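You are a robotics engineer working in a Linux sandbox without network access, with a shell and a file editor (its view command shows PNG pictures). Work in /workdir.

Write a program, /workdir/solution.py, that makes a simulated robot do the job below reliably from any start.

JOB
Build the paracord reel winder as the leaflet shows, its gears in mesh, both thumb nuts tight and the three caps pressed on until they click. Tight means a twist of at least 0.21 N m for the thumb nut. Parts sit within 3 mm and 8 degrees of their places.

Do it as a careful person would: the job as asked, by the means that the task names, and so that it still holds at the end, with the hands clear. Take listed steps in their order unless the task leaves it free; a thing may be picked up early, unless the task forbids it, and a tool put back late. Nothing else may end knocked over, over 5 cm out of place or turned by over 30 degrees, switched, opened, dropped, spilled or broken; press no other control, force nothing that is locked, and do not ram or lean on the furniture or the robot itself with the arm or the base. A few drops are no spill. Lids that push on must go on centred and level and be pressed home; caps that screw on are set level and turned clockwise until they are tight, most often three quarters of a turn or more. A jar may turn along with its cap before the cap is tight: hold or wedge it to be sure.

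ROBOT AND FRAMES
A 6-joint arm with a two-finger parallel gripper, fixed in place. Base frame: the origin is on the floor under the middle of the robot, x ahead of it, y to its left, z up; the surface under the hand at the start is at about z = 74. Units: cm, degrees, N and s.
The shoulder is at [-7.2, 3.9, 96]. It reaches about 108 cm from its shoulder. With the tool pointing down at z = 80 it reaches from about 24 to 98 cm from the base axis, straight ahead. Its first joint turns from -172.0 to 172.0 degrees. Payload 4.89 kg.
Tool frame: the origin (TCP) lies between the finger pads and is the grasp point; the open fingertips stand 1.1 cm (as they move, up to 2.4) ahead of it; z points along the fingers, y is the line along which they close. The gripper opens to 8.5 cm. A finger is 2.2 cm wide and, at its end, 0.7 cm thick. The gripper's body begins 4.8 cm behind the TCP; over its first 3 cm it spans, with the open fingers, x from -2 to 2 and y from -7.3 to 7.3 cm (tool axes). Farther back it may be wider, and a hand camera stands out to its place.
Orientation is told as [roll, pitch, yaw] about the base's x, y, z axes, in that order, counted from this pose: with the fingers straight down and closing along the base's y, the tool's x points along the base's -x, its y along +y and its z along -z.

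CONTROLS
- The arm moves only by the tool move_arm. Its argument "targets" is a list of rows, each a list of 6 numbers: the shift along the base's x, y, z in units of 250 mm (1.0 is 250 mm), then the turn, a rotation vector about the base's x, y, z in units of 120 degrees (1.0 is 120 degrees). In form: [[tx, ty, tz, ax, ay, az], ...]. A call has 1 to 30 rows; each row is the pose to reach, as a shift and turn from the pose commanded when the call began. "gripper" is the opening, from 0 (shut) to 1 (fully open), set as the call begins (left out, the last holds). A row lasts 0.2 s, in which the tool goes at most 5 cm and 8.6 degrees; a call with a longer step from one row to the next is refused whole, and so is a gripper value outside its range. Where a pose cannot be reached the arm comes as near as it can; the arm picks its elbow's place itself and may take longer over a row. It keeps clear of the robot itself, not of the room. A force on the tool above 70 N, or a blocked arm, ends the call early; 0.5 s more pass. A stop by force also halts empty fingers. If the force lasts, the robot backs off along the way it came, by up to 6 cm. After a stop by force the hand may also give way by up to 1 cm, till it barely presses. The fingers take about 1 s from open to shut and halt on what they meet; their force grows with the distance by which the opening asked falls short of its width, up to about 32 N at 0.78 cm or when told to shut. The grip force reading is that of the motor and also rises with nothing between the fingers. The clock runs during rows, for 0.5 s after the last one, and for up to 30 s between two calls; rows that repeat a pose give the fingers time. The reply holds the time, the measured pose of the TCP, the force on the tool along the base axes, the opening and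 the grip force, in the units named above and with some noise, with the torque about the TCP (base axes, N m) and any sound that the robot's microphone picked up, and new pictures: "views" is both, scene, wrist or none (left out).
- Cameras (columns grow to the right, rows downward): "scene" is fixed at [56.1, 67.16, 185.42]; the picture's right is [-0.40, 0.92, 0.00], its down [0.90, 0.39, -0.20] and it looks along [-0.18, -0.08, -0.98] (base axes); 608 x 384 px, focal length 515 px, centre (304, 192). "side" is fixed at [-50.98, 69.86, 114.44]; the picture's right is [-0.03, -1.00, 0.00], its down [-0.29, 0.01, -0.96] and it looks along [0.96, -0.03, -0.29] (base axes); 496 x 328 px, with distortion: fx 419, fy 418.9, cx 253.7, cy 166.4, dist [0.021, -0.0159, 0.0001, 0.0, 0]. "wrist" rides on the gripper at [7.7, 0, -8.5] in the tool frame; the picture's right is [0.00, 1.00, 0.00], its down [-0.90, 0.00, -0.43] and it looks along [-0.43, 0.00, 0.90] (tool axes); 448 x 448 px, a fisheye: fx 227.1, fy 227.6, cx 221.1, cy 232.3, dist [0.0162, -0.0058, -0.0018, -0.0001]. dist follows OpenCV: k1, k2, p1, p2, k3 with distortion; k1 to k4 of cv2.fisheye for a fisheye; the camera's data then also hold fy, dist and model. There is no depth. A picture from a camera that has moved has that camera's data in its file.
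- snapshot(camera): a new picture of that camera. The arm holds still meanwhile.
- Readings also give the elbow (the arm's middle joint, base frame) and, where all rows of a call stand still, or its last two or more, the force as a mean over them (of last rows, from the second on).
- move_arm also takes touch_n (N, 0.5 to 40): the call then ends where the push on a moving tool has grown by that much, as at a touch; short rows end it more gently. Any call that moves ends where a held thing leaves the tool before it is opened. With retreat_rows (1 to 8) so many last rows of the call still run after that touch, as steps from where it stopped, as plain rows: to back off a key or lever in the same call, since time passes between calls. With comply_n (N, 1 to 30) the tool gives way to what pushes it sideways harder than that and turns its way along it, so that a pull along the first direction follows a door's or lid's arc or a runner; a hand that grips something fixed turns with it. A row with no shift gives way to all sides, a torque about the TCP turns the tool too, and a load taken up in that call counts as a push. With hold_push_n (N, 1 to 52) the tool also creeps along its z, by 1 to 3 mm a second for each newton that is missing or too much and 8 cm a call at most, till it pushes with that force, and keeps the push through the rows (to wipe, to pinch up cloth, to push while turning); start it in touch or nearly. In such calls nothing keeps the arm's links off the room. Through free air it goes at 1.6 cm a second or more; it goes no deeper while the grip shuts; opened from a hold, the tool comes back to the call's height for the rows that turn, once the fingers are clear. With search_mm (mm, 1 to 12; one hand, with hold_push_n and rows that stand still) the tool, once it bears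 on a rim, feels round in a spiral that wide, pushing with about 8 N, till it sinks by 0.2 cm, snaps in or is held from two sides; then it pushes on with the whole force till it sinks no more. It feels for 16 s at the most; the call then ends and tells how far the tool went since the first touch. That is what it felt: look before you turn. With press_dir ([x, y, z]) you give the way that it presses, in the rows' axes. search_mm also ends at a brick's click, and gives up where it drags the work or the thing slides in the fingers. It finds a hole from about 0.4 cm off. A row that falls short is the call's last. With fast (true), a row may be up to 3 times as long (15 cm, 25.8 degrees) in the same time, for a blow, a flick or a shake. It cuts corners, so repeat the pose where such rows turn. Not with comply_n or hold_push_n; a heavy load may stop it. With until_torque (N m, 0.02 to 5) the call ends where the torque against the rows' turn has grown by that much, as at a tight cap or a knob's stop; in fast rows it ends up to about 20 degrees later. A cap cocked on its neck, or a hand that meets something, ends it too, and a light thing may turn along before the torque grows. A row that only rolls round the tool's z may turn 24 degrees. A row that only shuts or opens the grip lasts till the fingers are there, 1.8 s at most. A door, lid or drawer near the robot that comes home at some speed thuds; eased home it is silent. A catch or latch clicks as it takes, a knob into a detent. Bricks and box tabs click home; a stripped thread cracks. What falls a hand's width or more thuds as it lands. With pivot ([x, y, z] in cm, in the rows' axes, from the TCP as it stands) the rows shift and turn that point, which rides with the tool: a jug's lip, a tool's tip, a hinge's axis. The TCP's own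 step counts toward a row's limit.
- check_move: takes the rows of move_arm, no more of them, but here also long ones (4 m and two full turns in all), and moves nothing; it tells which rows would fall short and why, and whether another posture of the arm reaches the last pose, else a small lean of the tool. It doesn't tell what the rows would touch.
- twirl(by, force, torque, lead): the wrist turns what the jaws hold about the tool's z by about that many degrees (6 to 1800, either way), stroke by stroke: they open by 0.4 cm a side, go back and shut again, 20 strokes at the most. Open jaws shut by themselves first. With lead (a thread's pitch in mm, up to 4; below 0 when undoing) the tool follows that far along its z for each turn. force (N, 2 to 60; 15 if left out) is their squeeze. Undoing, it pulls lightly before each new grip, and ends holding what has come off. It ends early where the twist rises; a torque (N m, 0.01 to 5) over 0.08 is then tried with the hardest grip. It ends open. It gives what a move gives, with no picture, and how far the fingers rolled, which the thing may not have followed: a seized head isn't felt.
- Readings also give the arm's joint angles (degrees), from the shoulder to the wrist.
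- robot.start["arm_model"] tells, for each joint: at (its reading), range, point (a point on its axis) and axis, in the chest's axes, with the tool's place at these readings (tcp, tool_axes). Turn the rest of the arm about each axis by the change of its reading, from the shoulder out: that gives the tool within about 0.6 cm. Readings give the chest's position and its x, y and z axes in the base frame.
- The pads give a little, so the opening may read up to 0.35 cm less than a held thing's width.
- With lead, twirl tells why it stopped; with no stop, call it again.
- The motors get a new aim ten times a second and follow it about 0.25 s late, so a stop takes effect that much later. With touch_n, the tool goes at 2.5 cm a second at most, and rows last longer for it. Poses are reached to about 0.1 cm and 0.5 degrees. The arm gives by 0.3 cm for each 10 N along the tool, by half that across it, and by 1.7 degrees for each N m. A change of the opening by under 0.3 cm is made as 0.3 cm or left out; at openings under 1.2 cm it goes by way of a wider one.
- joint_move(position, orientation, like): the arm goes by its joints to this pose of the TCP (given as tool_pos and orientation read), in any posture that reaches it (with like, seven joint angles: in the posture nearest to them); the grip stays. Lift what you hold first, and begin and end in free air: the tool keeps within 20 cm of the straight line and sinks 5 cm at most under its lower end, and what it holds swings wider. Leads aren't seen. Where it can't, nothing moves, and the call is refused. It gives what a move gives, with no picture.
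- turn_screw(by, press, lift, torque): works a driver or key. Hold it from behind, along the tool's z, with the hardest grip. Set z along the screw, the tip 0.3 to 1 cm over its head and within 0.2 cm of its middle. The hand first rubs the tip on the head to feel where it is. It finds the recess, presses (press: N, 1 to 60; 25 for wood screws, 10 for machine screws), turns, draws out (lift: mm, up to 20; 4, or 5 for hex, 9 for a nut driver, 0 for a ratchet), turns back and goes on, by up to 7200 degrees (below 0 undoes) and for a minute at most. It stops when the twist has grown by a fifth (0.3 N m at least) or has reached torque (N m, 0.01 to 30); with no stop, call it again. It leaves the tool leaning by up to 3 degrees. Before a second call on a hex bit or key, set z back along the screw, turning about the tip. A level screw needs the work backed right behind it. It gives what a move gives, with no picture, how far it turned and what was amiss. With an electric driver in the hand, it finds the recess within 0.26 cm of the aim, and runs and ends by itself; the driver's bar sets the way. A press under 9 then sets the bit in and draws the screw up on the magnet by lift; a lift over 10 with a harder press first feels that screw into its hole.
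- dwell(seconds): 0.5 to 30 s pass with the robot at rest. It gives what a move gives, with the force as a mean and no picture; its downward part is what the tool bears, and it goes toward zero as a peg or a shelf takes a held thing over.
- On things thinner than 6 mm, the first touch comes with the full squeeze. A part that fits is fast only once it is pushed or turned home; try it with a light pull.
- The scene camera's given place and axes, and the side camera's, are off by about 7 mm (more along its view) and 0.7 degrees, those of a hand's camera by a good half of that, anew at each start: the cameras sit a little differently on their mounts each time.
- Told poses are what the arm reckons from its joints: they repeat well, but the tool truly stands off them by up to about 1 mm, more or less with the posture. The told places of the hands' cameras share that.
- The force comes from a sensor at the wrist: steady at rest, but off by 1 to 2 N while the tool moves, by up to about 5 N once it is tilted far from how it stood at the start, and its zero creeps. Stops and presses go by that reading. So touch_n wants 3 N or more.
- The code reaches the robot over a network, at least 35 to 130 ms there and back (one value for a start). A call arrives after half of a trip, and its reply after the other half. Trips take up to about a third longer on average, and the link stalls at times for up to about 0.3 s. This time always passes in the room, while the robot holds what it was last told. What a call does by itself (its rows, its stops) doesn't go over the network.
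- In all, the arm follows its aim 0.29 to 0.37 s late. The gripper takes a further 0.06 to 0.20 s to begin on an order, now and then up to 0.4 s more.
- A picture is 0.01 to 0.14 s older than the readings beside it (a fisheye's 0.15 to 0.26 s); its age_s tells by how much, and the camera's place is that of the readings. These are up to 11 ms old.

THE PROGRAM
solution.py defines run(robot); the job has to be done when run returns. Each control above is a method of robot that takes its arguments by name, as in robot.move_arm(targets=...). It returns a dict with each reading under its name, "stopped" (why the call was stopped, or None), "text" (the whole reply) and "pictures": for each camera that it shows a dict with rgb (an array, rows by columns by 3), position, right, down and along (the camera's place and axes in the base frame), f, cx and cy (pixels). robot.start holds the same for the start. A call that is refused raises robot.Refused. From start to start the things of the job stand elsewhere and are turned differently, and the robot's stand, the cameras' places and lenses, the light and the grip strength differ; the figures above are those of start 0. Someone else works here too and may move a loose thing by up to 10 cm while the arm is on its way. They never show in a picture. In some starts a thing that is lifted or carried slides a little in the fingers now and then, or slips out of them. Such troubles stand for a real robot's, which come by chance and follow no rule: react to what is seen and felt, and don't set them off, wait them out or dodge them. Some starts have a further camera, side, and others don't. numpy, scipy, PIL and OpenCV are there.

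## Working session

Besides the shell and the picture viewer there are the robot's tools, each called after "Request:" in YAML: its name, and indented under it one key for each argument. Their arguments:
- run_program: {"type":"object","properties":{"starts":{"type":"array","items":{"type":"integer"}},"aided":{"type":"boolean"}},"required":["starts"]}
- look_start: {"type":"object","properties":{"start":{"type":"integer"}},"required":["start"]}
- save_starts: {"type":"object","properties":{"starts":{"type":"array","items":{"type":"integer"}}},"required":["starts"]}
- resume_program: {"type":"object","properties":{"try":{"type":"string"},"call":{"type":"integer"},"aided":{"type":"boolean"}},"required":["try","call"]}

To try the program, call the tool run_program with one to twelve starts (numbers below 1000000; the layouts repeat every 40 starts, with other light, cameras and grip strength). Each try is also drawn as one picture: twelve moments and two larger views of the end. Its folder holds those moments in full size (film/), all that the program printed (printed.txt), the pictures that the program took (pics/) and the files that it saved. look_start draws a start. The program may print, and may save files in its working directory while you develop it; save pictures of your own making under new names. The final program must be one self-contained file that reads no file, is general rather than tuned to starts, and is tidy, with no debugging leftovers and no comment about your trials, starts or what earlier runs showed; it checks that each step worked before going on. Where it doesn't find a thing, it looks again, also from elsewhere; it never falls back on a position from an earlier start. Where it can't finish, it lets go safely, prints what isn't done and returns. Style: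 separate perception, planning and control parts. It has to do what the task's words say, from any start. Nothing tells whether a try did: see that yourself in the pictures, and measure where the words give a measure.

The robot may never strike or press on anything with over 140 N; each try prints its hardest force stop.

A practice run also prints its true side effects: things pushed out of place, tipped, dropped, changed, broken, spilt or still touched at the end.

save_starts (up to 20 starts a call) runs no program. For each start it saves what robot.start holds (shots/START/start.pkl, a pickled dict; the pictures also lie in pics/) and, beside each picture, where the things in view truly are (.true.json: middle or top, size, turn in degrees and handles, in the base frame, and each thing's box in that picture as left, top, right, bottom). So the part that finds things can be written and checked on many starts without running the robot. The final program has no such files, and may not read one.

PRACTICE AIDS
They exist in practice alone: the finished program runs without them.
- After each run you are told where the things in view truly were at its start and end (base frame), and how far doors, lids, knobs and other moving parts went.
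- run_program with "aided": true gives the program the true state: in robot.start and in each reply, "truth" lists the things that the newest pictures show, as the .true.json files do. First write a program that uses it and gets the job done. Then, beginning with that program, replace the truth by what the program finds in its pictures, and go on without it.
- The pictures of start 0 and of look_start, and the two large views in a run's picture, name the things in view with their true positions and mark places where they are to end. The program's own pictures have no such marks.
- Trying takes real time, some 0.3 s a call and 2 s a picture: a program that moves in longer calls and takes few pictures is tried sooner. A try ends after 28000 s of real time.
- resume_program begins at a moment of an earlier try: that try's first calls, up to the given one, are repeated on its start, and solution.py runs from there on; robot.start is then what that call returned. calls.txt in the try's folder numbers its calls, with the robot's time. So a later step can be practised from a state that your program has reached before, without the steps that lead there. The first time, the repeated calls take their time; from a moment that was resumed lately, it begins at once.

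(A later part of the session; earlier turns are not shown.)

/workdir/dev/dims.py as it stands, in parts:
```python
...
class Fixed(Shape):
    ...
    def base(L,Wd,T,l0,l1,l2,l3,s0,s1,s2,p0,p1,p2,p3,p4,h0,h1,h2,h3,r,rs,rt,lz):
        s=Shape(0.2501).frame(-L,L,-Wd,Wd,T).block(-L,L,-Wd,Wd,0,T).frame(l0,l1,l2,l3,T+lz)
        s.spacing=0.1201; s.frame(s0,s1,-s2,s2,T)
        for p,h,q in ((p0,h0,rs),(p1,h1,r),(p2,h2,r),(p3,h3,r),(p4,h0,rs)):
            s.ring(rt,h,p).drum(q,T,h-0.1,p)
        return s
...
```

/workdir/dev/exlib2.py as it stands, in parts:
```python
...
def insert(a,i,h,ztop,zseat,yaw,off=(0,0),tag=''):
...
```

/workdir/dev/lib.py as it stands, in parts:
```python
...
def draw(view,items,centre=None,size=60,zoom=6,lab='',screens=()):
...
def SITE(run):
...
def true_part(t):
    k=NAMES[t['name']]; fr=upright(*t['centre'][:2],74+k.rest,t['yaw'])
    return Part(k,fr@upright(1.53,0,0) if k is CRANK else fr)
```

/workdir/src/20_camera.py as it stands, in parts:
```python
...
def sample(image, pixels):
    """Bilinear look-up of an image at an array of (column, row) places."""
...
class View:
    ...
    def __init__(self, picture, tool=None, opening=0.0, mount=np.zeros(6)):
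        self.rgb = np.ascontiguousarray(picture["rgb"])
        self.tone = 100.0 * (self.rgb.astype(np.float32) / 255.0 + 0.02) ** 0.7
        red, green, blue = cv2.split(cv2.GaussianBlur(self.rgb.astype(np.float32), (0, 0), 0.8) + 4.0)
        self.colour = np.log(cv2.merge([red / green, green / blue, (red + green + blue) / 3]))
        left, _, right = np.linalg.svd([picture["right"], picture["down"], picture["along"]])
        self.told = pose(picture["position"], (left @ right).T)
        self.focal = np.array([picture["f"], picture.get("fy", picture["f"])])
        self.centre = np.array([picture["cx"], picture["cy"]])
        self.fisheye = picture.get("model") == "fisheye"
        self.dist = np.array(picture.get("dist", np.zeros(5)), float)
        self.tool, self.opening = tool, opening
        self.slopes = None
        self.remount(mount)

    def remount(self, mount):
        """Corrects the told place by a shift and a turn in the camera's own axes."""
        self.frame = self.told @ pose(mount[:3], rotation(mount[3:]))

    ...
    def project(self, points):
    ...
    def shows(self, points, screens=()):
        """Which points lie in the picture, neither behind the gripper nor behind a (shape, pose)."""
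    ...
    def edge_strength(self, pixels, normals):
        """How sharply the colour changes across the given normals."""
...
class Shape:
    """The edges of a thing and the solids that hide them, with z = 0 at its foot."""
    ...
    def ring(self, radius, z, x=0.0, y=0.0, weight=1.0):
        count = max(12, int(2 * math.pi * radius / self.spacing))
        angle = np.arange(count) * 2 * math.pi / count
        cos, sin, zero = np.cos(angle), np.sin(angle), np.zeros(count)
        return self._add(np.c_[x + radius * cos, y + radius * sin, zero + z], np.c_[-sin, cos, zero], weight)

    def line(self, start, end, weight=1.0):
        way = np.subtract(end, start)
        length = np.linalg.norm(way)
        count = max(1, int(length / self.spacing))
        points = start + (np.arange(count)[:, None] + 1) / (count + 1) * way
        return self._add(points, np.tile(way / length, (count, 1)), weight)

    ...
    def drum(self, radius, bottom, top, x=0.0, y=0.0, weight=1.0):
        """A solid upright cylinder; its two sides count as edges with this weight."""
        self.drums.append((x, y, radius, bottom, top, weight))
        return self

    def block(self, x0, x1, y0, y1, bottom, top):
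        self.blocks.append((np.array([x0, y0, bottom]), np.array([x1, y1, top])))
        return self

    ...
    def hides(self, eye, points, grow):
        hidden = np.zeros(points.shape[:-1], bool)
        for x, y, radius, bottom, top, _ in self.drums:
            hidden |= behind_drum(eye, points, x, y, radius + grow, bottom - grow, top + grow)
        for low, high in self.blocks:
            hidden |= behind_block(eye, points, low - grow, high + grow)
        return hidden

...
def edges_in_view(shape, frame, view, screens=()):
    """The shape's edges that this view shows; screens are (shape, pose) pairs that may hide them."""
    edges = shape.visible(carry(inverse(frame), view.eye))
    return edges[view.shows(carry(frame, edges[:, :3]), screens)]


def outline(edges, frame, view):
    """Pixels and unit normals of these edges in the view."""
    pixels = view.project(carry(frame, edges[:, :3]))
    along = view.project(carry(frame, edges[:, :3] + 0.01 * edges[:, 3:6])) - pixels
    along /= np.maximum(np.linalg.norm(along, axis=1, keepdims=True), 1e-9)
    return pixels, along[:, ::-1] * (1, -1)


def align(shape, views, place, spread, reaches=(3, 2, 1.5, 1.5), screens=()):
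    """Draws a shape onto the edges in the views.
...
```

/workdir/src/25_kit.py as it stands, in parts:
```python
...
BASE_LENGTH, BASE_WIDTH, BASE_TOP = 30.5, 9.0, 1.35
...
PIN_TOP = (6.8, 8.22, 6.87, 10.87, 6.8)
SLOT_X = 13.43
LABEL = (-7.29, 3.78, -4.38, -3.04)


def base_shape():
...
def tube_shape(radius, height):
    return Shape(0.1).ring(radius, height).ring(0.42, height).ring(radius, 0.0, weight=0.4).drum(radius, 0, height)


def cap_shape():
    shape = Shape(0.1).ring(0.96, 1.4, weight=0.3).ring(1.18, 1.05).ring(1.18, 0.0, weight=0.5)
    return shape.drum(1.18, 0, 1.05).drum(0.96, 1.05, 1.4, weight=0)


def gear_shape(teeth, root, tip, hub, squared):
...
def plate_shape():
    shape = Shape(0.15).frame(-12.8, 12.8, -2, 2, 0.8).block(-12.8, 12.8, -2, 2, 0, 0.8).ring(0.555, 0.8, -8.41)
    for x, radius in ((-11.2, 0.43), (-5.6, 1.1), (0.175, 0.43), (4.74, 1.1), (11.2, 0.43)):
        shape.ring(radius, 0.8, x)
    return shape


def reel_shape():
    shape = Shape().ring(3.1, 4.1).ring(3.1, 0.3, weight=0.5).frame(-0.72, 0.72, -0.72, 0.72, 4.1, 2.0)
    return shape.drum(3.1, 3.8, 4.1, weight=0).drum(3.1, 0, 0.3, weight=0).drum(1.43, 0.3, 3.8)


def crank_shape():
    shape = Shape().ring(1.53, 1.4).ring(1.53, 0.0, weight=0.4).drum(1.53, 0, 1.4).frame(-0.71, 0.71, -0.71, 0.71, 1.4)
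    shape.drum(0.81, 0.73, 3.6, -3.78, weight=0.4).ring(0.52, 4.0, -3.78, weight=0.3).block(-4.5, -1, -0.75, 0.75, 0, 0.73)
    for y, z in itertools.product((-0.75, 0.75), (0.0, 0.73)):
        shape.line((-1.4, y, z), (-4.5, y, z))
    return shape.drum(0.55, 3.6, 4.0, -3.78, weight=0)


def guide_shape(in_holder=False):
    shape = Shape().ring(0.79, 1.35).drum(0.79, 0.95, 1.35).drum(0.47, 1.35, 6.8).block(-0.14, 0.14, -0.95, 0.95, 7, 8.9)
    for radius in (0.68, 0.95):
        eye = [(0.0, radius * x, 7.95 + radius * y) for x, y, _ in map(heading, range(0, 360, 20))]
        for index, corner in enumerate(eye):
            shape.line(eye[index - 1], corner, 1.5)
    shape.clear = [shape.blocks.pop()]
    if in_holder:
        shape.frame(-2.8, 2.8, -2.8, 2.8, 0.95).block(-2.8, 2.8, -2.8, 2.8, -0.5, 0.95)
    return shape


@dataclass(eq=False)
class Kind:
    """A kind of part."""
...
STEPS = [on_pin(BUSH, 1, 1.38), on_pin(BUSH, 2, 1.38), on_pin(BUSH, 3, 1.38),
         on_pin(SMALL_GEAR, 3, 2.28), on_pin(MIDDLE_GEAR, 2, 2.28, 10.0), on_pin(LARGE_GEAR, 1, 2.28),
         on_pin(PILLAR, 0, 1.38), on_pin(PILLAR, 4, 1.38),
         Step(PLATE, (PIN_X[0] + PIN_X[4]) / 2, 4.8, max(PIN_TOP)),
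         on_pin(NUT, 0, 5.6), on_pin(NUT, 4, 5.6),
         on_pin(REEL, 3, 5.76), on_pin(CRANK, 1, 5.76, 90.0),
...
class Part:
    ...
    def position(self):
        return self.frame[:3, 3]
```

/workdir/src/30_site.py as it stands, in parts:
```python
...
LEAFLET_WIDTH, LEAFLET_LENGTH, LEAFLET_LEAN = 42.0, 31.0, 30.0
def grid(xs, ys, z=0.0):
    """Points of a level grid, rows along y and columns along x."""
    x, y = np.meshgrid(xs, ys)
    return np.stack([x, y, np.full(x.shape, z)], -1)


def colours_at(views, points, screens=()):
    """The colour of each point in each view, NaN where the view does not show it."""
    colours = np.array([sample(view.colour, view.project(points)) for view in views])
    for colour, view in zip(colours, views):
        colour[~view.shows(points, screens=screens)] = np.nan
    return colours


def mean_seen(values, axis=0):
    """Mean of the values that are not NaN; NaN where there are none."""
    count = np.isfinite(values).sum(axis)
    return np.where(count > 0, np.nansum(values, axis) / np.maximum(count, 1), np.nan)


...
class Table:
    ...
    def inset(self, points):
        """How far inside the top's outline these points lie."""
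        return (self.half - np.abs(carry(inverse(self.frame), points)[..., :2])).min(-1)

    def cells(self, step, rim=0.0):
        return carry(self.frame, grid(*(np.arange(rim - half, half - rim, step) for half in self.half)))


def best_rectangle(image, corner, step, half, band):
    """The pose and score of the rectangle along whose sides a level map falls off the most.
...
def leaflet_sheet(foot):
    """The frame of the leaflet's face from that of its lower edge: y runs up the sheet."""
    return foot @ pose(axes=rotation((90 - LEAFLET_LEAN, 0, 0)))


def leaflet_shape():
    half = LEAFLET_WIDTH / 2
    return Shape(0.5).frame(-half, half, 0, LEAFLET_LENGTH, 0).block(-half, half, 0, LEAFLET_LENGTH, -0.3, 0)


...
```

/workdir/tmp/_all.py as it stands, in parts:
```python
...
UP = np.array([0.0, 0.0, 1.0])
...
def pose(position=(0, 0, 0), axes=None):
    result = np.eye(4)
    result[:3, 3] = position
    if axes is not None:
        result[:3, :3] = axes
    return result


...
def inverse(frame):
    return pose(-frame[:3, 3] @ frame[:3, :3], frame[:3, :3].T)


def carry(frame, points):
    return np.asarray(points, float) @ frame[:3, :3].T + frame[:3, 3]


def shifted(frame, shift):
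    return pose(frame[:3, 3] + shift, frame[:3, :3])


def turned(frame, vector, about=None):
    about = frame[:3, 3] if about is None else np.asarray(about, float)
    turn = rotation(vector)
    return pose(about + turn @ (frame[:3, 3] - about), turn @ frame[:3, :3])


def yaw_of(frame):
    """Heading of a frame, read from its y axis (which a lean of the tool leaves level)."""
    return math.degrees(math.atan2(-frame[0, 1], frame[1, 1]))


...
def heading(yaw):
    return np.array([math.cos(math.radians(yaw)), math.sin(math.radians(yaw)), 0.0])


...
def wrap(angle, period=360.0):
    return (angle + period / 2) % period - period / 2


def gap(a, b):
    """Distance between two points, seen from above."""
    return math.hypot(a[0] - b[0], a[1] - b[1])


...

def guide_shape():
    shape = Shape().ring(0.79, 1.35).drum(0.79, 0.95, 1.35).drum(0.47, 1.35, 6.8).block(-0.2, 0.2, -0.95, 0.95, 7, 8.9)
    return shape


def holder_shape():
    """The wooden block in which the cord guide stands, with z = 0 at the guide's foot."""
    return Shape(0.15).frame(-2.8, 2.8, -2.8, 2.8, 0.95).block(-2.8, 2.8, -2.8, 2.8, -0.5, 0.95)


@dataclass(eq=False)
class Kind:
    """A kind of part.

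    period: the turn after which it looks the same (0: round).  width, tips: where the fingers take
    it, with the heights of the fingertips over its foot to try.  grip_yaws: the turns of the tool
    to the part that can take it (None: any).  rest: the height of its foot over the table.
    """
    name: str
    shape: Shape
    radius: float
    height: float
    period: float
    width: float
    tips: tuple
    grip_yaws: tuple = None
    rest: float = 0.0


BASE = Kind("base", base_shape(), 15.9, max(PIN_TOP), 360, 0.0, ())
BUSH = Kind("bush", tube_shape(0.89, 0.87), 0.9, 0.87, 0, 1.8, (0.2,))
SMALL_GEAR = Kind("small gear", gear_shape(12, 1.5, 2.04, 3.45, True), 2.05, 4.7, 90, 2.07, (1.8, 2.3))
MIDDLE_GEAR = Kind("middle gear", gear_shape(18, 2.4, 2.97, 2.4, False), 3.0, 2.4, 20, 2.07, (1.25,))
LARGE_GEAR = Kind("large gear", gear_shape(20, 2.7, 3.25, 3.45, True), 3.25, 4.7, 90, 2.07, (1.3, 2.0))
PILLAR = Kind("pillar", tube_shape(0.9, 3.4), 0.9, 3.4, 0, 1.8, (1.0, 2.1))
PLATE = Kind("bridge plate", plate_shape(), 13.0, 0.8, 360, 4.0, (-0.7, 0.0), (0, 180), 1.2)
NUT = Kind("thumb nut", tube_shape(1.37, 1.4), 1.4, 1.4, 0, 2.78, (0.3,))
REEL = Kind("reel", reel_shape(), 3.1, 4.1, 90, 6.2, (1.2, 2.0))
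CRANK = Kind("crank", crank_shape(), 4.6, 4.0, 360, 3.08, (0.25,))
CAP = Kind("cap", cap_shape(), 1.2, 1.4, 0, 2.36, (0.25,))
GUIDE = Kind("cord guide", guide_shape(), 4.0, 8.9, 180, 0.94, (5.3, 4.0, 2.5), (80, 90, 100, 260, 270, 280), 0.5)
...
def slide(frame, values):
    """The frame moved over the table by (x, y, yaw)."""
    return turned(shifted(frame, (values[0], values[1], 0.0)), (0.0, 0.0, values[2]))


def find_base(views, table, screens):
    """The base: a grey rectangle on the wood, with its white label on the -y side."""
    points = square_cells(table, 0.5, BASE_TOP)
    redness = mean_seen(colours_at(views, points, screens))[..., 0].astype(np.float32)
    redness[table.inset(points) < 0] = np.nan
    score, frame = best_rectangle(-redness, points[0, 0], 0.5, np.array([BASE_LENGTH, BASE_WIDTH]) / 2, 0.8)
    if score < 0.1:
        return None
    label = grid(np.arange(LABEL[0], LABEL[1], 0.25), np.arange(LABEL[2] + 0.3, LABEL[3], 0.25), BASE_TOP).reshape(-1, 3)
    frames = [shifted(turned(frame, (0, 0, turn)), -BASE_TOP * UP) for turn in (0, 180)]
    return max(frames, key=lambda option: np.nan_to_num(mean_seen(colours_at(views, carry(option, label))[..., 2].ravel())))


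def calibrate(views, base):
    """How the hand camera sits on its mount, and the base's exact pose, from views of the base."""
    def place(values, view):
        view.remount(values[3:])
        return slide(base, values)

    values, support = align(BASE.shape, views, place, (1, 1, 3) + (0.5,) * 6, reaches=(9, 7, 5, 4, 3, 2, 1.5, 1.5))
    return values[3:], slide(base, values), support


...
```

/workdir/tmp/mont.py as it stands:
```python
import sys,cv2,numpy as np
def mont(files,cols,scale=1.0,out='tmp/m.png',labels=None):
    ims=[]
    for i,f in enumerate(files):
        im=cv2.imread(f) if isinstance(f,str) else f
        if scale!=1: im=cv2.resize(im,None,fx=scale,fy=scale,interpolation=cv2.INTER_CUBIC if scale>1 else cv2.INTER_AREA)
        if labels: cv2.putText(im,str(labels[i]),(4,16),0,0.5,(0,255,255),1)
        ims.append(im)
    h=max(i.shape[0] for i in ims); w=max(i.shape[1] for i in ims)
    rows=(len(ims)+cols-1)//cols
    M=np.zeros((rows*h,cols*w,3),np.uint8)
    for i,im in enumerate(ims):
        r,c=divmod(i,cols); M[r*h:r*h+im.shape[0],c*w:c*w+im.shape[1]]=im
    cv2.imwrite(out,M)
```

```bash
cd /workdir && cat > src/35_parts.py <<'E'
# ----------------------------------------------------------------------------------------------
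# Perception: the base and the parts
# ----------------------------------------------------------------------------------------------

# Yellowness, saturation and brightness, each in units of how much the wood varies in it.
COLOUR_AXES = np.array([(-14.5, 8.2, 0.0), (3.3, 5.8, 0.0), (0.0, 0.0, 2.9)])
GOOD_LIKENESS = 0.2


class Scene:
    """What is known of the work place."""

    def __init__(self, table):
        self.table, self.leaflet, self.base = table, None, None
        self.loose = []      # parts on the table
        self.built = {}      # step: its part's pose on the base
        self.rests = []      # (shape, pose) of what a part has lain on

    def assembly(self, without=None):
        """The base and what is on it, as (shape, pose) pairs."""
        if self.base is None:
            return []
        return [(BASE.shape, self.base)] + [(step.kind.shape, self.base @ frame)
                                            for step, frame in self.built.items() if step is not without]

    def things(self, without=None):
        loose = [(part.kind.lying, part.frame) for part in self.loose if part is not without]
        return self.assembly(without) + loose + self.rests

    def screens(self, without=None):
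        """All that may hide something."""
        return [(leaflet_shape(), leaflet_sheet(self.leaflet))] + self.things(without)

    def bare(self, points):
        """Which points lie over the table, but not over the leaflet or the base."""
        x, y, _ = np.moveaxis(carry(inverse(self.leaflet), points), -1, 0)
        free = (self.table.inset(points) > -0.5) & ((np.abs(x) > LEAFLET_WIDTH / 2 + 0.3) | (y < -0.3))
        x, y, _ = np.moveaxis(carry(inverse(self.base), points), -1, 0)
        return free & ((np.abs(x) > BASE_LENGTH / 2) | (np.abs(y) > BASE_WIDTH / 2))

    def wood(self, view):
        """The colour of the table in this view."""
        if view.wood is None:
            points = self.table.cells(2.0, 2.0).reshape(-1, 3)
            points = points[self.bare(points) & view.shows(points, self.screens())]
            nearest = points[np.argsort(np.linalg.norm(points - view.eye, axis=1))[:400]]
            view.wood = np.median(sample(view.colour, view.project(nearest)), 0) if len(nearest) else np.zeros(3)
        return view.wood


def square_cells(centre, reach, step):
    return grid(*(np.arange(-reach, reach, step) + c for c in centre[:2]), centre[2])


def slide(frame, values):
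    """The frame moved over the table by (x, y, yaw)."""
    return turned(shifted(frame, (values[0], values[1], 0.0)), (0.0, 0.0, values[2]))


def find_base(views, scene):
    """The base: a grey rectangle on the wood, with its white label on the -y side."""
    table = scene.table
    points = square_cells(table.frame[:3, 3] + BASE_TOP * UP, np.linalg.norm(table.half), 0.5)
    redness = mean_seen(colours_at(views, points, scene.screens()[:1]))[..., 0].astype(np.float32)
    redness[table.inset(points) < 0] = np.nan
    score, frame = best_rectangle(-redness, points[0, 0], 0.5, np.array([BASE_LENGTH, BASE_WIDTH]) / 2, 0.8)
    if score < 0.1:
        return None
    label = grid(np.arange(LABEL[0], LABEL[1], 0.25), np.arange(LABEL[2] + 0.3, LABEL[3], 0.25), BASE_TOP).reshape(-1, 3)
    frames = [shifted(turned(frame, (0, 0, turn)), -BASE_TOP * UP) for turn in (0, 180)]
    return max(frames, key=lambda option: np.nan_to_num(mean_seen(colours_at(views, carry(option, label))[..., 2].ravel())))


def calibrate(views, base):
    """How the hand camera sits on its mount, and the base's exact pose, from views of the base."""
    def place(values, view):
        view.remount(values[3:])
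        return slide(base, values)

    values, support = align(BASE.shape, views, place, (1, 1, 3) + (0.5,) * 6, reaches=(9, 7, 5, 4, 3, 2, 1.5, 1.5))
    return values[3:], slide(base, values), support


def tint_match(contrast, tint):
    """About 1 where a contrast has this tint, about 0 where it has none or another one."""
    contrast, tint = contrast @ COLOUR_AXES.T, COLOUR_AXES @ tint
    amount = np.maximum(contrast @ tint, 0.0) / (tint @ tint)
    purity = amount * np.linalg.norm(tint) / (np.linalg.norm(contrast, axis=-1) + 1e-6)
    return np.tanh(2.0 * amount) * purity ** 2


def tint_map(views, scene, points):
    """The points' colours against the wood's, from the views that look most nearly down on them."""
    total, weights = np.zeros(points.shape), np.full(points.shape[:-1] + (1,), 1e-12)
    bare = scene.bare(points)
    for view in views:
        way = view.eye - points
        distance = np.linalg.norm(way, axis=-1)
        seen = bare & (way[..., 2] > 0.5 * distance)
        seen[seen] = view.shows(points[seen], scene.screens()[:1] + scene.assembly())
        if seen.any():
            weight = (way[seen, 2:] / distance[seen, None]) ** 6 / distance[seen, None] ** 2
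            total[seen] += weight * (sample(view.colour, view.project(points[seen])) - scene.wood(view))
            weights[seen] += weight
    return (total / weights).astype(np.float32)


def ring_mean(image, inner, outer, step):
    ticks = np.arange(-math.ceil(outer / step), math.ceil(outer / step) + 1) * step
    radius = np.hypot(*np.meshgrid(ticks, ticks))
    kernel = np.clip(np.minimum(radius - inner, outer - radius) / step + 0.5, 0.0, 1.0)
    return cv2.filter2D(image, -1, kernel / kernel.sum())


def likely_places(kind, tints, points, count):
    """Poses at which a level map of tints may show this kind of part."""
    step, (inner, outer, z) = points[0, 1, 0] - points[0, 0, 0], kind.face
    if kind is PLATE:
        match = cv2.GaussianBlur(tint_match(tints, kind.tint), (0, 0), 1.0)[::2, ::2].astype(np.float32)
        _, frame = best_rectangle(0.3 * match, points[0, 0], 2 * step, PLATE_HALF, 0.6)
        return [] if frame is None else [shifted(frame, -z * UP)]
    rim = 1.53 if kind is CRANK else kind.radius
    contrast = ring_mean(tints, inner, outer, step) - ring_mean(tints, rim + 0.1, rim + 0.7, step)
    merit = tint_match(contrast, kind.tint) * (contrast @ COLOUR_AXES.T @ COLOUR_AXES @ kind.tint)
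    places = []
    while len(places) < count and merit.max() > 0:
        spot = points.reshape(-1, 3)[merit.argmax()]
        places.append(pose(spot - z * UP))
        merit[np.linalg.norm(points - spot, axis=-1) < rim + 1.0] = 0.0
    return places


def face_points(kind, frame):
    inner, outer, z = kind.face
    return carry(frame, [radius * heading(yaw) + z * UP for radius in np.linspace(inner, outer, 3) for yaw in range(0, 360, 30)])


def best_views(kind, frame, views, screens, count=3):
    """The nearest views that show most of this part."""
    face = face_points(kind, frame)
    clear = [view for view in views if view.shows(face, screens).mean() > 0.7]
    return sorted(clear, key=lambda view: np.linalg.norm(view.eye - face[0]) + gap(view.eye, face[0]))[:count]


def edge_scores(shape, frame, views, screens, shifts=np.zeros((1, 3))):
    """How clearly the views show the shape's edges after each of these small shifts, from 0 to 1."""
    total, weight = np.zeros(len(shifts)), 1e-9
    for view in views:
        edges = edges_in_view(shape, frame, view, screens)
        if len(edges):
            strength = view.edge_strength(view.project(carry(frame, edges[:, :3]) + shifts[:, None]), outline(edges, frame, view)[1])
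            total += (strength / (strength + 2.5)) @ edges[:, 6]
            weight += edges[:, 6].sum()
    return total / weight


def likeness(kind, shape, frame, views, scene, screens):
    """How much the views look like this part in this pose, by edges and colour, from 0 to 1."""
    tints = np.array([np.median(sample(view.colour, view.project(face_points(kind, frame))), 0) - scene.wood(view)
                      for view in views])
    return edge_scores(shape, frame, views, screens)[0] * math.sqrt(tint_match(tints, kind.tint).max())


def best_shift(shape, frame, views, screens, reach, turns=(0.0,)):
    """The pose near this one, in one of these turns, that fits the edges best."""
    ticks = np.arange(-reach, reach + 0.01, 0.1)
    shifts, best = grid(ticks, ticks).reshape(-1, 3), (-1.0, frame)
    for turn in turns:
        option = turned(frame, (0, 0, turn))
        scores = edge_scores(shape, option, views, screens, shifts)
        if scores.max() > best[0]:
            best = scores.max(), shifted(option, shifts[scores.argmax()])
    return best[1]


def fit_part(kind, frame, views, scene, screens, reach=0.5, any_turn=True):
    """The part's pose near this one, and its likeness there; no pose if the views do not show the place."""
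    views = best_views(kind, frame, views, screens)
    if not views:
        return None, 0.0
    screens = [screen for screen in screens if gap(screen[1][:3, 3], frame[:3, 3]) < 30]
    turns = kind.turns if any_turn else (0.0,)
    frame = best_shift(kind.lying, frame, views, screens, reach, turns)
    values, _ = align(kind.lying, views, lambda values, _: slide(frame, values), (0.3, 0.3, 3.0 if kind.period else 1e-3),
                      screens=screens)
    frame = best_shift(kind.lying, slide(frame, values), views, screens, 0.0, kind.look_alikes)
    return frame, likeness(kind, kind.lying, frame, views, scene, screens)


def overlap(first, second):
    """Whether two parts would stand in one another."""
    return any(one.kind.lying.hides(np.array([0.0, 0.0, 1e4]), carry(inverse(one.frame), [other.position]) * (1, 1, 0), 0.4)[0]
               for one, other in ((first, second), (second, first)))


def find_parts(kinds, views, scene, centre, reach):
    """Parts of these kinds (one for each entry) round this point, other than those known already."""
    maps, found = {}, []
    for kind in dict.fromkeys(kinds):
        level = round(kind.rest + kind.face[2], 1)
        if level not in maps:
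            points = square_cells((*centre[:2], scene.table.z + level), reach, 0.2)
            maps[level] = tint_map(views, scene, points), points
        for frame in likely_places(kind, *maps[level], kinds.count(kind) + 7):
            if not any(overlap(Part(kind, frame), part) for part in scene.loose):
                frame, score = fit_part(kind, frame, views, scene, scene.screens())
                if score > GOOD_LIKENESS:
                    found.append((score, Part(kind, frame)))
    parts = []
    for _, part in sorted(found, key=lambda option: -option[0] - 0.05 * option[1].kind.radius):
        if sum(other.kind is part.kind for other in parts) < kinds.count(part.kind) \
                and not any(overlap(part, other) for other in parts):
            parts.append(part)
    return parts
E
python3 - <<'E'
p='/workdir/src/25_kit.py'; s=open(p).read()
a=s.index('def guide_shape'); b=s.index('@dataclass(eq=False)\nclass Step')
s=s[:a]+'''def guide_shape():
    shape = Shape().ring(0.79, 1.35).drum(0.79, 0.95, 1.35).drum(0.47, 1.35, 6.8)
    shape.clear.append((np.array([-0.14, -0.95, 7.0]), np.array([0.14, 0.95, 8.9])))
    for radius in (0.68, 0.95):
        eye = [(0.0, radius * x, 7.95 + radius * y) for x, y, _ in map(heading, range(0, 360, 20))]
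        for index, corner in enumerate(eye):
            shape.line(eye[index - 1], corner)
    return shape


def on_holder(shape):
    """Adds the wooden block in which the cord guide stands."""
    return shape.frame(-2.8, 2.8, -2.8, 2.8, 0.95).block(-2.8, 2.8, -2.8, 2.8, -0.5, 0.95)


def on_sticks(shape):
    """Adds the wooden sticks on which the bridge plate lies."""
    return shape.block(-8.3, -6.3, -3.2, 3.2, -1.2, 0).block(6.3, 8.3, -3.2, 3.2, -1.2, 0).block(-7, 7, -1, 1, -1.2, 0)


@dataclass(eq=False)
class Kind:
    """A kind of part."""
    name: str
    shape: Shape
    radius: float
    height: float
    face: tuple = ()           # inner radius, outer radius and height of a ring of even colour
    tint: tuple = ()           # that colour, against the table's wood
    width: float = 0.0         # where the fingers take it
    tips: tuple = ()           # heights of the fingertips over its foot, the best first
    period: float = 0.0        # the turn after which it looks the same; 0 if it is round
    turns: tuple = (0,)        # the turns to try when looking for it
    look_alikes: tuple = (0,)  # further turns after which it looks nearly the same
    grip_yaws: tuple = None    # turns of the tool to the part that can take it; None: any
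    rest: float = 0.0          # height of its foot while it lies ready
    lying: Shape = None        # its shape with what it lies on

    def __post_init__(self):
        self.lying = self.lying or self.shape


BRASS, STEEL, BLACK = (-0.07, 0.5, 0.05), (-0.33, -0.4, 0.55), (-0.29, -0.41, -0.5)
BASE = Kind("base", base_shape(), 15.9, max(PIN_TOP))
BUSH = Kind("bush", tube_shape(0.89, 0.87), 0.9, 0.87, (0.5, 0.8, 0.87), BRASS, 1.8, (0.2,))
PILLAR = Kind("pillar", tube_shape(0.9, 3.4), 0.9, 3.4, (0.5, 0.8, 3.4), STEEL, 1.8, (1.0, 2.1))
NUT = Kind("thumb nut", tube_shape(1.37, 1.4), 1.4, 1.4, (0.6, 1.25, 1.4), BRASS, 2.78, (0.3,))
CAP = Kind("cap", cap_shape(), 1.2, 1.4, (0.0, 1.0, 1.4), BLACK, 2.36, (0.25,))
SMALL_GEAR = Kind("small gear", gear_shape(12, 1.5, 2.04, 3.45, True), 2.05, 4.7, (0.7, 1.5, 1.0), (-0.82, -1.23, -0.4),
                  2.07, (1.8, 2.3), period=90, turns=range(0, 30, 4), look_alikes=range(0, 90, 30))
MIDDLE_GEAR = Kind("middle gear", gear_shape(18, 2.4, 2.97, 2.4, False), 3.0, 2.4, (1.2, 2.4, 1.0), (-0.33, -0.4, 0.7),
                   2.07, (1.25,), period=20, turns=range(0, 20, 3))
LARGE_GEAR = Kind("large gear", gear_shape(20, 2.7, 3.25, 3.45, True), 3.25, 4.7, (1.2, 2.7, 1.0), (0.98, -0.4, -0.2),
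                  2.07, (1.3, 2.0), period=90, turns=range(0, 18, 3), look_alikes=range(0, 90, 18))
PLATE = Kind("bridge plate", plate_shape(), 13.0, 0.8, (0.6, 1.8, 0.8), (-0.19, 0.75, 0.45),
             4.0, (-0.7, 0.0), period=360, turns=(-2, 0, 2, 178, 180, 182), look_alikes=(0, 180), grip_yaws=(0, 180),
             rest=1.2, lying=on_sticks(plate_shape()))
REEL = Kind("reel", reel_shape(), 3.1, 4.1, (1.2, 2.9, 4.1), (0.6, 0.2, 0.3),
            6.2, (1.2, 2.0), period=90, turns=range(0, 90, 9))
CRANK = Kind("crank", crank_shape(), 4.6, 4.0, (0.9, 1.4, 1.4), BLACK,
             3.08, (0.25,), period=360, turns=range(0, 360, 6))
GUIDE = Kind("cord guide", guide_shape(), 4.0, 8.9, (1.2, 2.7, 0.95), (-0.11, 0.0, 0.3),
             0.94, (5.3, 4.0, 2.5), period=180, turns=range(0, 90, 4), look_alikes=(0, 90),
             grip_yaws=(90, 270, 80, 100, 260, 280), rest=0.5, lying=on_holder(guide_shape()))


'''+s[b:]
s=s.replace("LABEL = (-7.29, 3.78, -4.38, -3.04)\n","LABEL = (-7.29, 3.78, -4.38, -3.04)\nPLATE_HALF = np.array([12.8, 2.0])\n")
s=s.replace("""    shape = Shape(0.15).frame(-12.8, 12.8, -2, 2, 0.8).block(-12.8, 12.8, -2, 2, 0, 0.8).ring(0.555, 0.8, -8.41)
""","""    x, y = PLATE_HALF
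    shape = Shape(0.15).frame(-x, x, -y, y, 0.8).block(-x, x, -y, y, 0, 0.8).ring(0.555, 0.8, -8.41)
""")
open(p,'w').write(s)
p='/workdir/src/20_camera.py'; s=open(p).read()
s=s.replace("        self.slopes = None\n","        self.slopes = self.wood = None\n")
open(p,'w').write(s)
p='/workdir/src/30_site.py'; s=open(p).read()
s=s.replace("def leaflet_shape():","@functools.cache\ndef leaflet_shape():")
open(p,'w').write(s)
E
cat > tmp/t.py <<'E'
import sys,time; sys.path.insert(0,'/workdir/dev')
from lib import *
for s in map(int,sys.argv[1:]):
    table,L,B,W,T=SITE(f'015_start{s}')
    sc=Scene(table); sc.leaflet=L; sc.base=B; t0=time.time()
    P=find_parts([st.kind for st in STEPS],W[2:],sc,table.frame[:3,3],np.linalg.norm(table.half))
    print(s,len(P),'%.1fs'%(time.time()-t0))
    TP=[true_part(t) for t in T if t['name']!='winder base']; out=[]
    for p in P:
        c=[q for q in TP if q.kind is p.kind]; sco=fit_part(p.kind,p.frame,W[2:],sc,sc.screens(),0.1,False)[1]
        if not c: out.append('%s[%.2f]'%(p.kind.name,sco)); continue
        q=min(c,key=lambda q:gap(q.position,p.position))
        out.append('%s[%.2f] %.2f'%(p.kind.name,sco,gap(q.position,p.position))+(' %.0f°'%wrap(yaw_of(p.frame)-yaw_of(q.frame),p.kind.period) if p.kind.period else ''))
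    print('  ','; '.join(out))
E
python3 tmp/t.py 2 3 12 & python3 tmp/t.py 19 24 30 > tmp/o2; wait; cat tmp/o2
```

```text
2 17 32.5s
   bridge plate[0.85] 0.06 -0°; cord guide[0.65] 0.08 -0°; crank[0.61] 0.09 -0°; thumb nut[0.76]; bush[0.76] 0.04; cap[0.75] 0.07; thumb nut[0.73]; pillar[0.72] 0.01; pillar[0.70] 0.11; bush[0.73] 0.06; cap[0.67] 0.11; middle gear[0.58] 0.07 -0°; bush[0.68] 0.12; cap[0.65] 0.09; large gear[0.51] 0.07 -0°; small gear[0.54] 0.04 -0°; reel[0.25] 0.76 17°
3 16 32.8s
   bridge plate[0.86] 0.09 -0°; thumb nut[0.79]; middle gear[0.70] 0.03 0°; crank[0.62] 0.09 0°; cap[0.76] 0.04; cap[0.74] 0.07; thumb nut[0.69]; large gear[0.58] 0.03 -0°; bush[0.70] 0.07; pillar[0.67] 0.05; bush[0.65] 0.05; bush[0.65] 0.03; pillar[0.65] 0.05; cap[0.61] 0.06; small gear[0.56] 0.12 -1°; reel[0.20] 1.40 -10°
12 17 32.1s
   bridge plate[0.86] 0.05 -0°; reel[0.74] 0.02 -6°; crank[0.61] 0.09 0°; middle gear[0.68] 0.08 0°; cord guide[0.63] 0.06 -0°; cap[0.71] 0.09; cap[0.69] 0.04; pillar[0.71] 0.04; pillar[0.70] 0.09; bush[0.70] 0.11; thumb nut[0.66]; cap[0.67] 0.02; large gear[0.56] 0.04 0°; thumb nut[0.65]; bush[0.66] 0.07; bush[0.62] 0.09; small gear[0.52] 0.12 -0°
19 16 31.5s
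   bridge plate[0.86] 0.19 0°; crank[0.64] 0.28 -2°; cord guide[0.63] 0.21 1°; cap[0.75] 0.22; pillar[0.76] 0.18; thumb nut[0.72]; cap[0.72] 0.24; cap[0.69] 0.23; large gear[0.55] 0.15 0°; thumb nut[0.64]; bush[0.66] 0.23; middle gear[0.54] 0.19 0°; bush[0.64] 0.17; bush[0.64] 0.17; small gear[0.56] 0.18 -1°; pillar[0.61] 0.23
24 15 26.5s
   bridge plate[0.82] 0.01 0°; pillar[0.75] 0.08; reel[0.63] 0.08 -0°; pillar[0.72] 0.03; crank[0.52] 0.02 0°; cap[0.67] 0.02; thumb nut[0.65]; cap[0.63] 0.06; thumb nut[0.61]; bush[0.63] 0.07; middle gear[0.51] 0.11 -0°; small gear[0.55] 0.09 -1°; large gear[0.48] 0.08 0°; bush[0.59] 0.10; cap[0.50] 0.10
30 16 28.2s
   bridge plate[0.87] 0.06 -0°; middle gear[0.74] 0.07 0°; thumb nut[0.74]; crank[0.55] 0.03 0°; bush[0.73] 0.07; pillar[0.73] 0.06; cap[0.71] 0.08; large gear[0.56] 0.10 -0°; bush[0.70] 0.04; cap[0.68] 0.04; thumb nut[0.65]; bush[0.63] 0.11; pillar[0.63] 0.09; cap[0.60] 0.07; small gear[0.49] 0.08 0°; reel[0.21] 1.39 -26°
```

```bash
cd /workdir && python3 -m cProfile -s cumtime tmp/t.py 2 2>&1 | head -40 | cut -c1-150; cat > tmp/t2.py <<'E'
import sys,time; sys.path.insert(0,'/workdir/dev')
from lib import *
ims=[]
for s,names in ((3,['cord guide','winder reel']),(24,['cord guide','shaft bush']),(30,['cord guide']),(19,['winder reel'])):
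    table,L,B,W,T=SITE(f'015_start{s}')
    sc=Scene(table); sc.leaflet=L; sc.base=B
    for t in T:
        if t['name'] in names:
            p=true_part(t); vs=best_views(p.kind,p.frame,W[2:],sc.screens())
            f,score=fit_part(p.kind,p.frame,W[2:],sc,sc.screens())
            pts=square_cells((*p.position[:2],74+p.kind.rest+p.kind.face[2]),8,0.2)
            c=likely_places(p.kind,tint_map(W[2:],sc,pts),pts,3)
            print(s,t['name'],carry(inverse(table.frame),p.position),len(vs),round(score,2),[round(gap(x[:3,3],p.position),2) for x in c])
            if vs: ims.append(draw(vs[0],[(p.kind.lying,f)],p.position+[0,0,2],size=50,zoom=3.5,lab=f'{s}'))
mont(ims,4,1,'/workdir/tmp/m.png')
E
python3 tmp/t2.py
```

```text
2 17 29.3s
   bridge plate[0.85] 0.06 -0°; cord guide[0.65] 0.08 -0°; crank[0.61] 0.09 -0°; thumb nut[0.76]; bush[0.76] 0.04; cap[0.75] 0.07; thumb nut[0.73]; pi
         3083932 function calls (3069108 primitive calls) in 30.611 seconds

   Ordered by: cumulative time

   ncalls  tottime  percall  cumtime  percall filename:lineno(function)
    384/1    0.005    0.000   30.611   30.611 {built-in method builtins.exec}
        1    0.001    0.001   30.611   30.611 t.py:1(<module>)
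        1    0.008    0.008   29.284   29.284 _all.py:884(find_parts)
      104    0.003    0.000   20.270    0.195 _all.py:864(fit_part)
     1237    1.208    0.001   17.137    0.014 _all.py:833(edge_scores)
      206    0.009    0.000   16.915    0.082 _all.py:852(best_shift)
     5795    0.511    0.000    9.445    0.002 _all.py:206(shows)
    16753    0.258    0.000    8.216    0.000 _all.py:319(hides)
   143904    8.147    0.000    8.147    0.000 {method 'reduce' of 'numpy.ufunc' objects}
        6    1.206    0.201    7.816    1.303 _all.py:780(tint_map)
     3141    2.578    0.001    7.427    0.002 _all.py:220(edge_strength)
    55867    2.281    0.000    6.582    0.000 _all.py:248(behind_block)
     4241    0.070    0.000    5.104    0.001 _all.py:341(edges_in_view)
    21091    4.516    0.000    4.960    0.000 _all.py:181(project)
    28982    0.868    0.000    4.714    0.000 _linalg.py:2623(norm)
    55887    0.033    0.000    2.181    0.000 {method 'min' of 'numpy.ndarray' objects}
    57579    0.038    0.000    2.173    0.000 {method 'max' of 'numpy.ndarray' objects}
    55887    0.020    0.000    2.148    0.000 _methods.py:45(_amin)
    57579    0.023    0.000    2.134    0.000 _methods.py:41(_amax)
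      103    0.099    0.001    2.127    0.021 _all.py:355(align)
     9955    0.125    0.000    1.852    0.000 _all.py:137(sample)
       11    0.275    0.025    1.827    0.166 _all.py:803(likely_places)
     4241    0.188    0.000    1.755    0.000 _all.py:327(visible)
     9423    0.012    0.000    1.653    0.000 _all.py:225(<genexpr>)
     9955    1.472    0.000    1.472    0.000 {remap}
    28608    1.359    0.000    1.364    0.000 _all.py:257(behind_drum)
       56    0.003    0.000    1.276    0.023 __init__.py:1(<module>)
      104    0.005    0.000    0.770    0.007 _all.py:826(best_views)
    10522    0.170    0.000    0.734    0.000 _all.py:290(line)
       20    0.002    0.000    0.706    0.035 _all.py:796(ring_mean)
       20    0.700    0.035    0.700    0.035 {filter2D}
     4241    0.127    0.000    0.620    0.000 _all.py:347(outline)
    48681    0.574    0.000    0.594    0.000 _all.py:55(carry)
3 winder reel [21.754 -2.499  0.   ] 3 0.78 [1.65, 2.56, 3.28]
3 cord guide [29.022 10.919  0.5  ] 3 0.66 [0.28, 8.35, 7.8]
24 shaft bush [-31.384 -10.2     0.   ] 3 0.65 [5.37, 0.4, 5.73]
24 shaft bush [-31.469  -4.897   0.   ] 3 0.59 [0.0, 8.36, 8.25]
24 shaft bush [-20.099 -25.371   0.   ] 3 0.63 [0.28, 8.1, 6.56]
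24 cord guide [26.596 -9.19   0.5  ] 3 0.61 [0.45, 8.59, 10.9]
30 cord guide [33.599  9.143  0.5  ] 3 0.61 [0.28, 7.79, 4.81]
19 winder reel [23.711 -3.834  0.   ] 3 0.71 [2.13, 2.21, 2.97]
```

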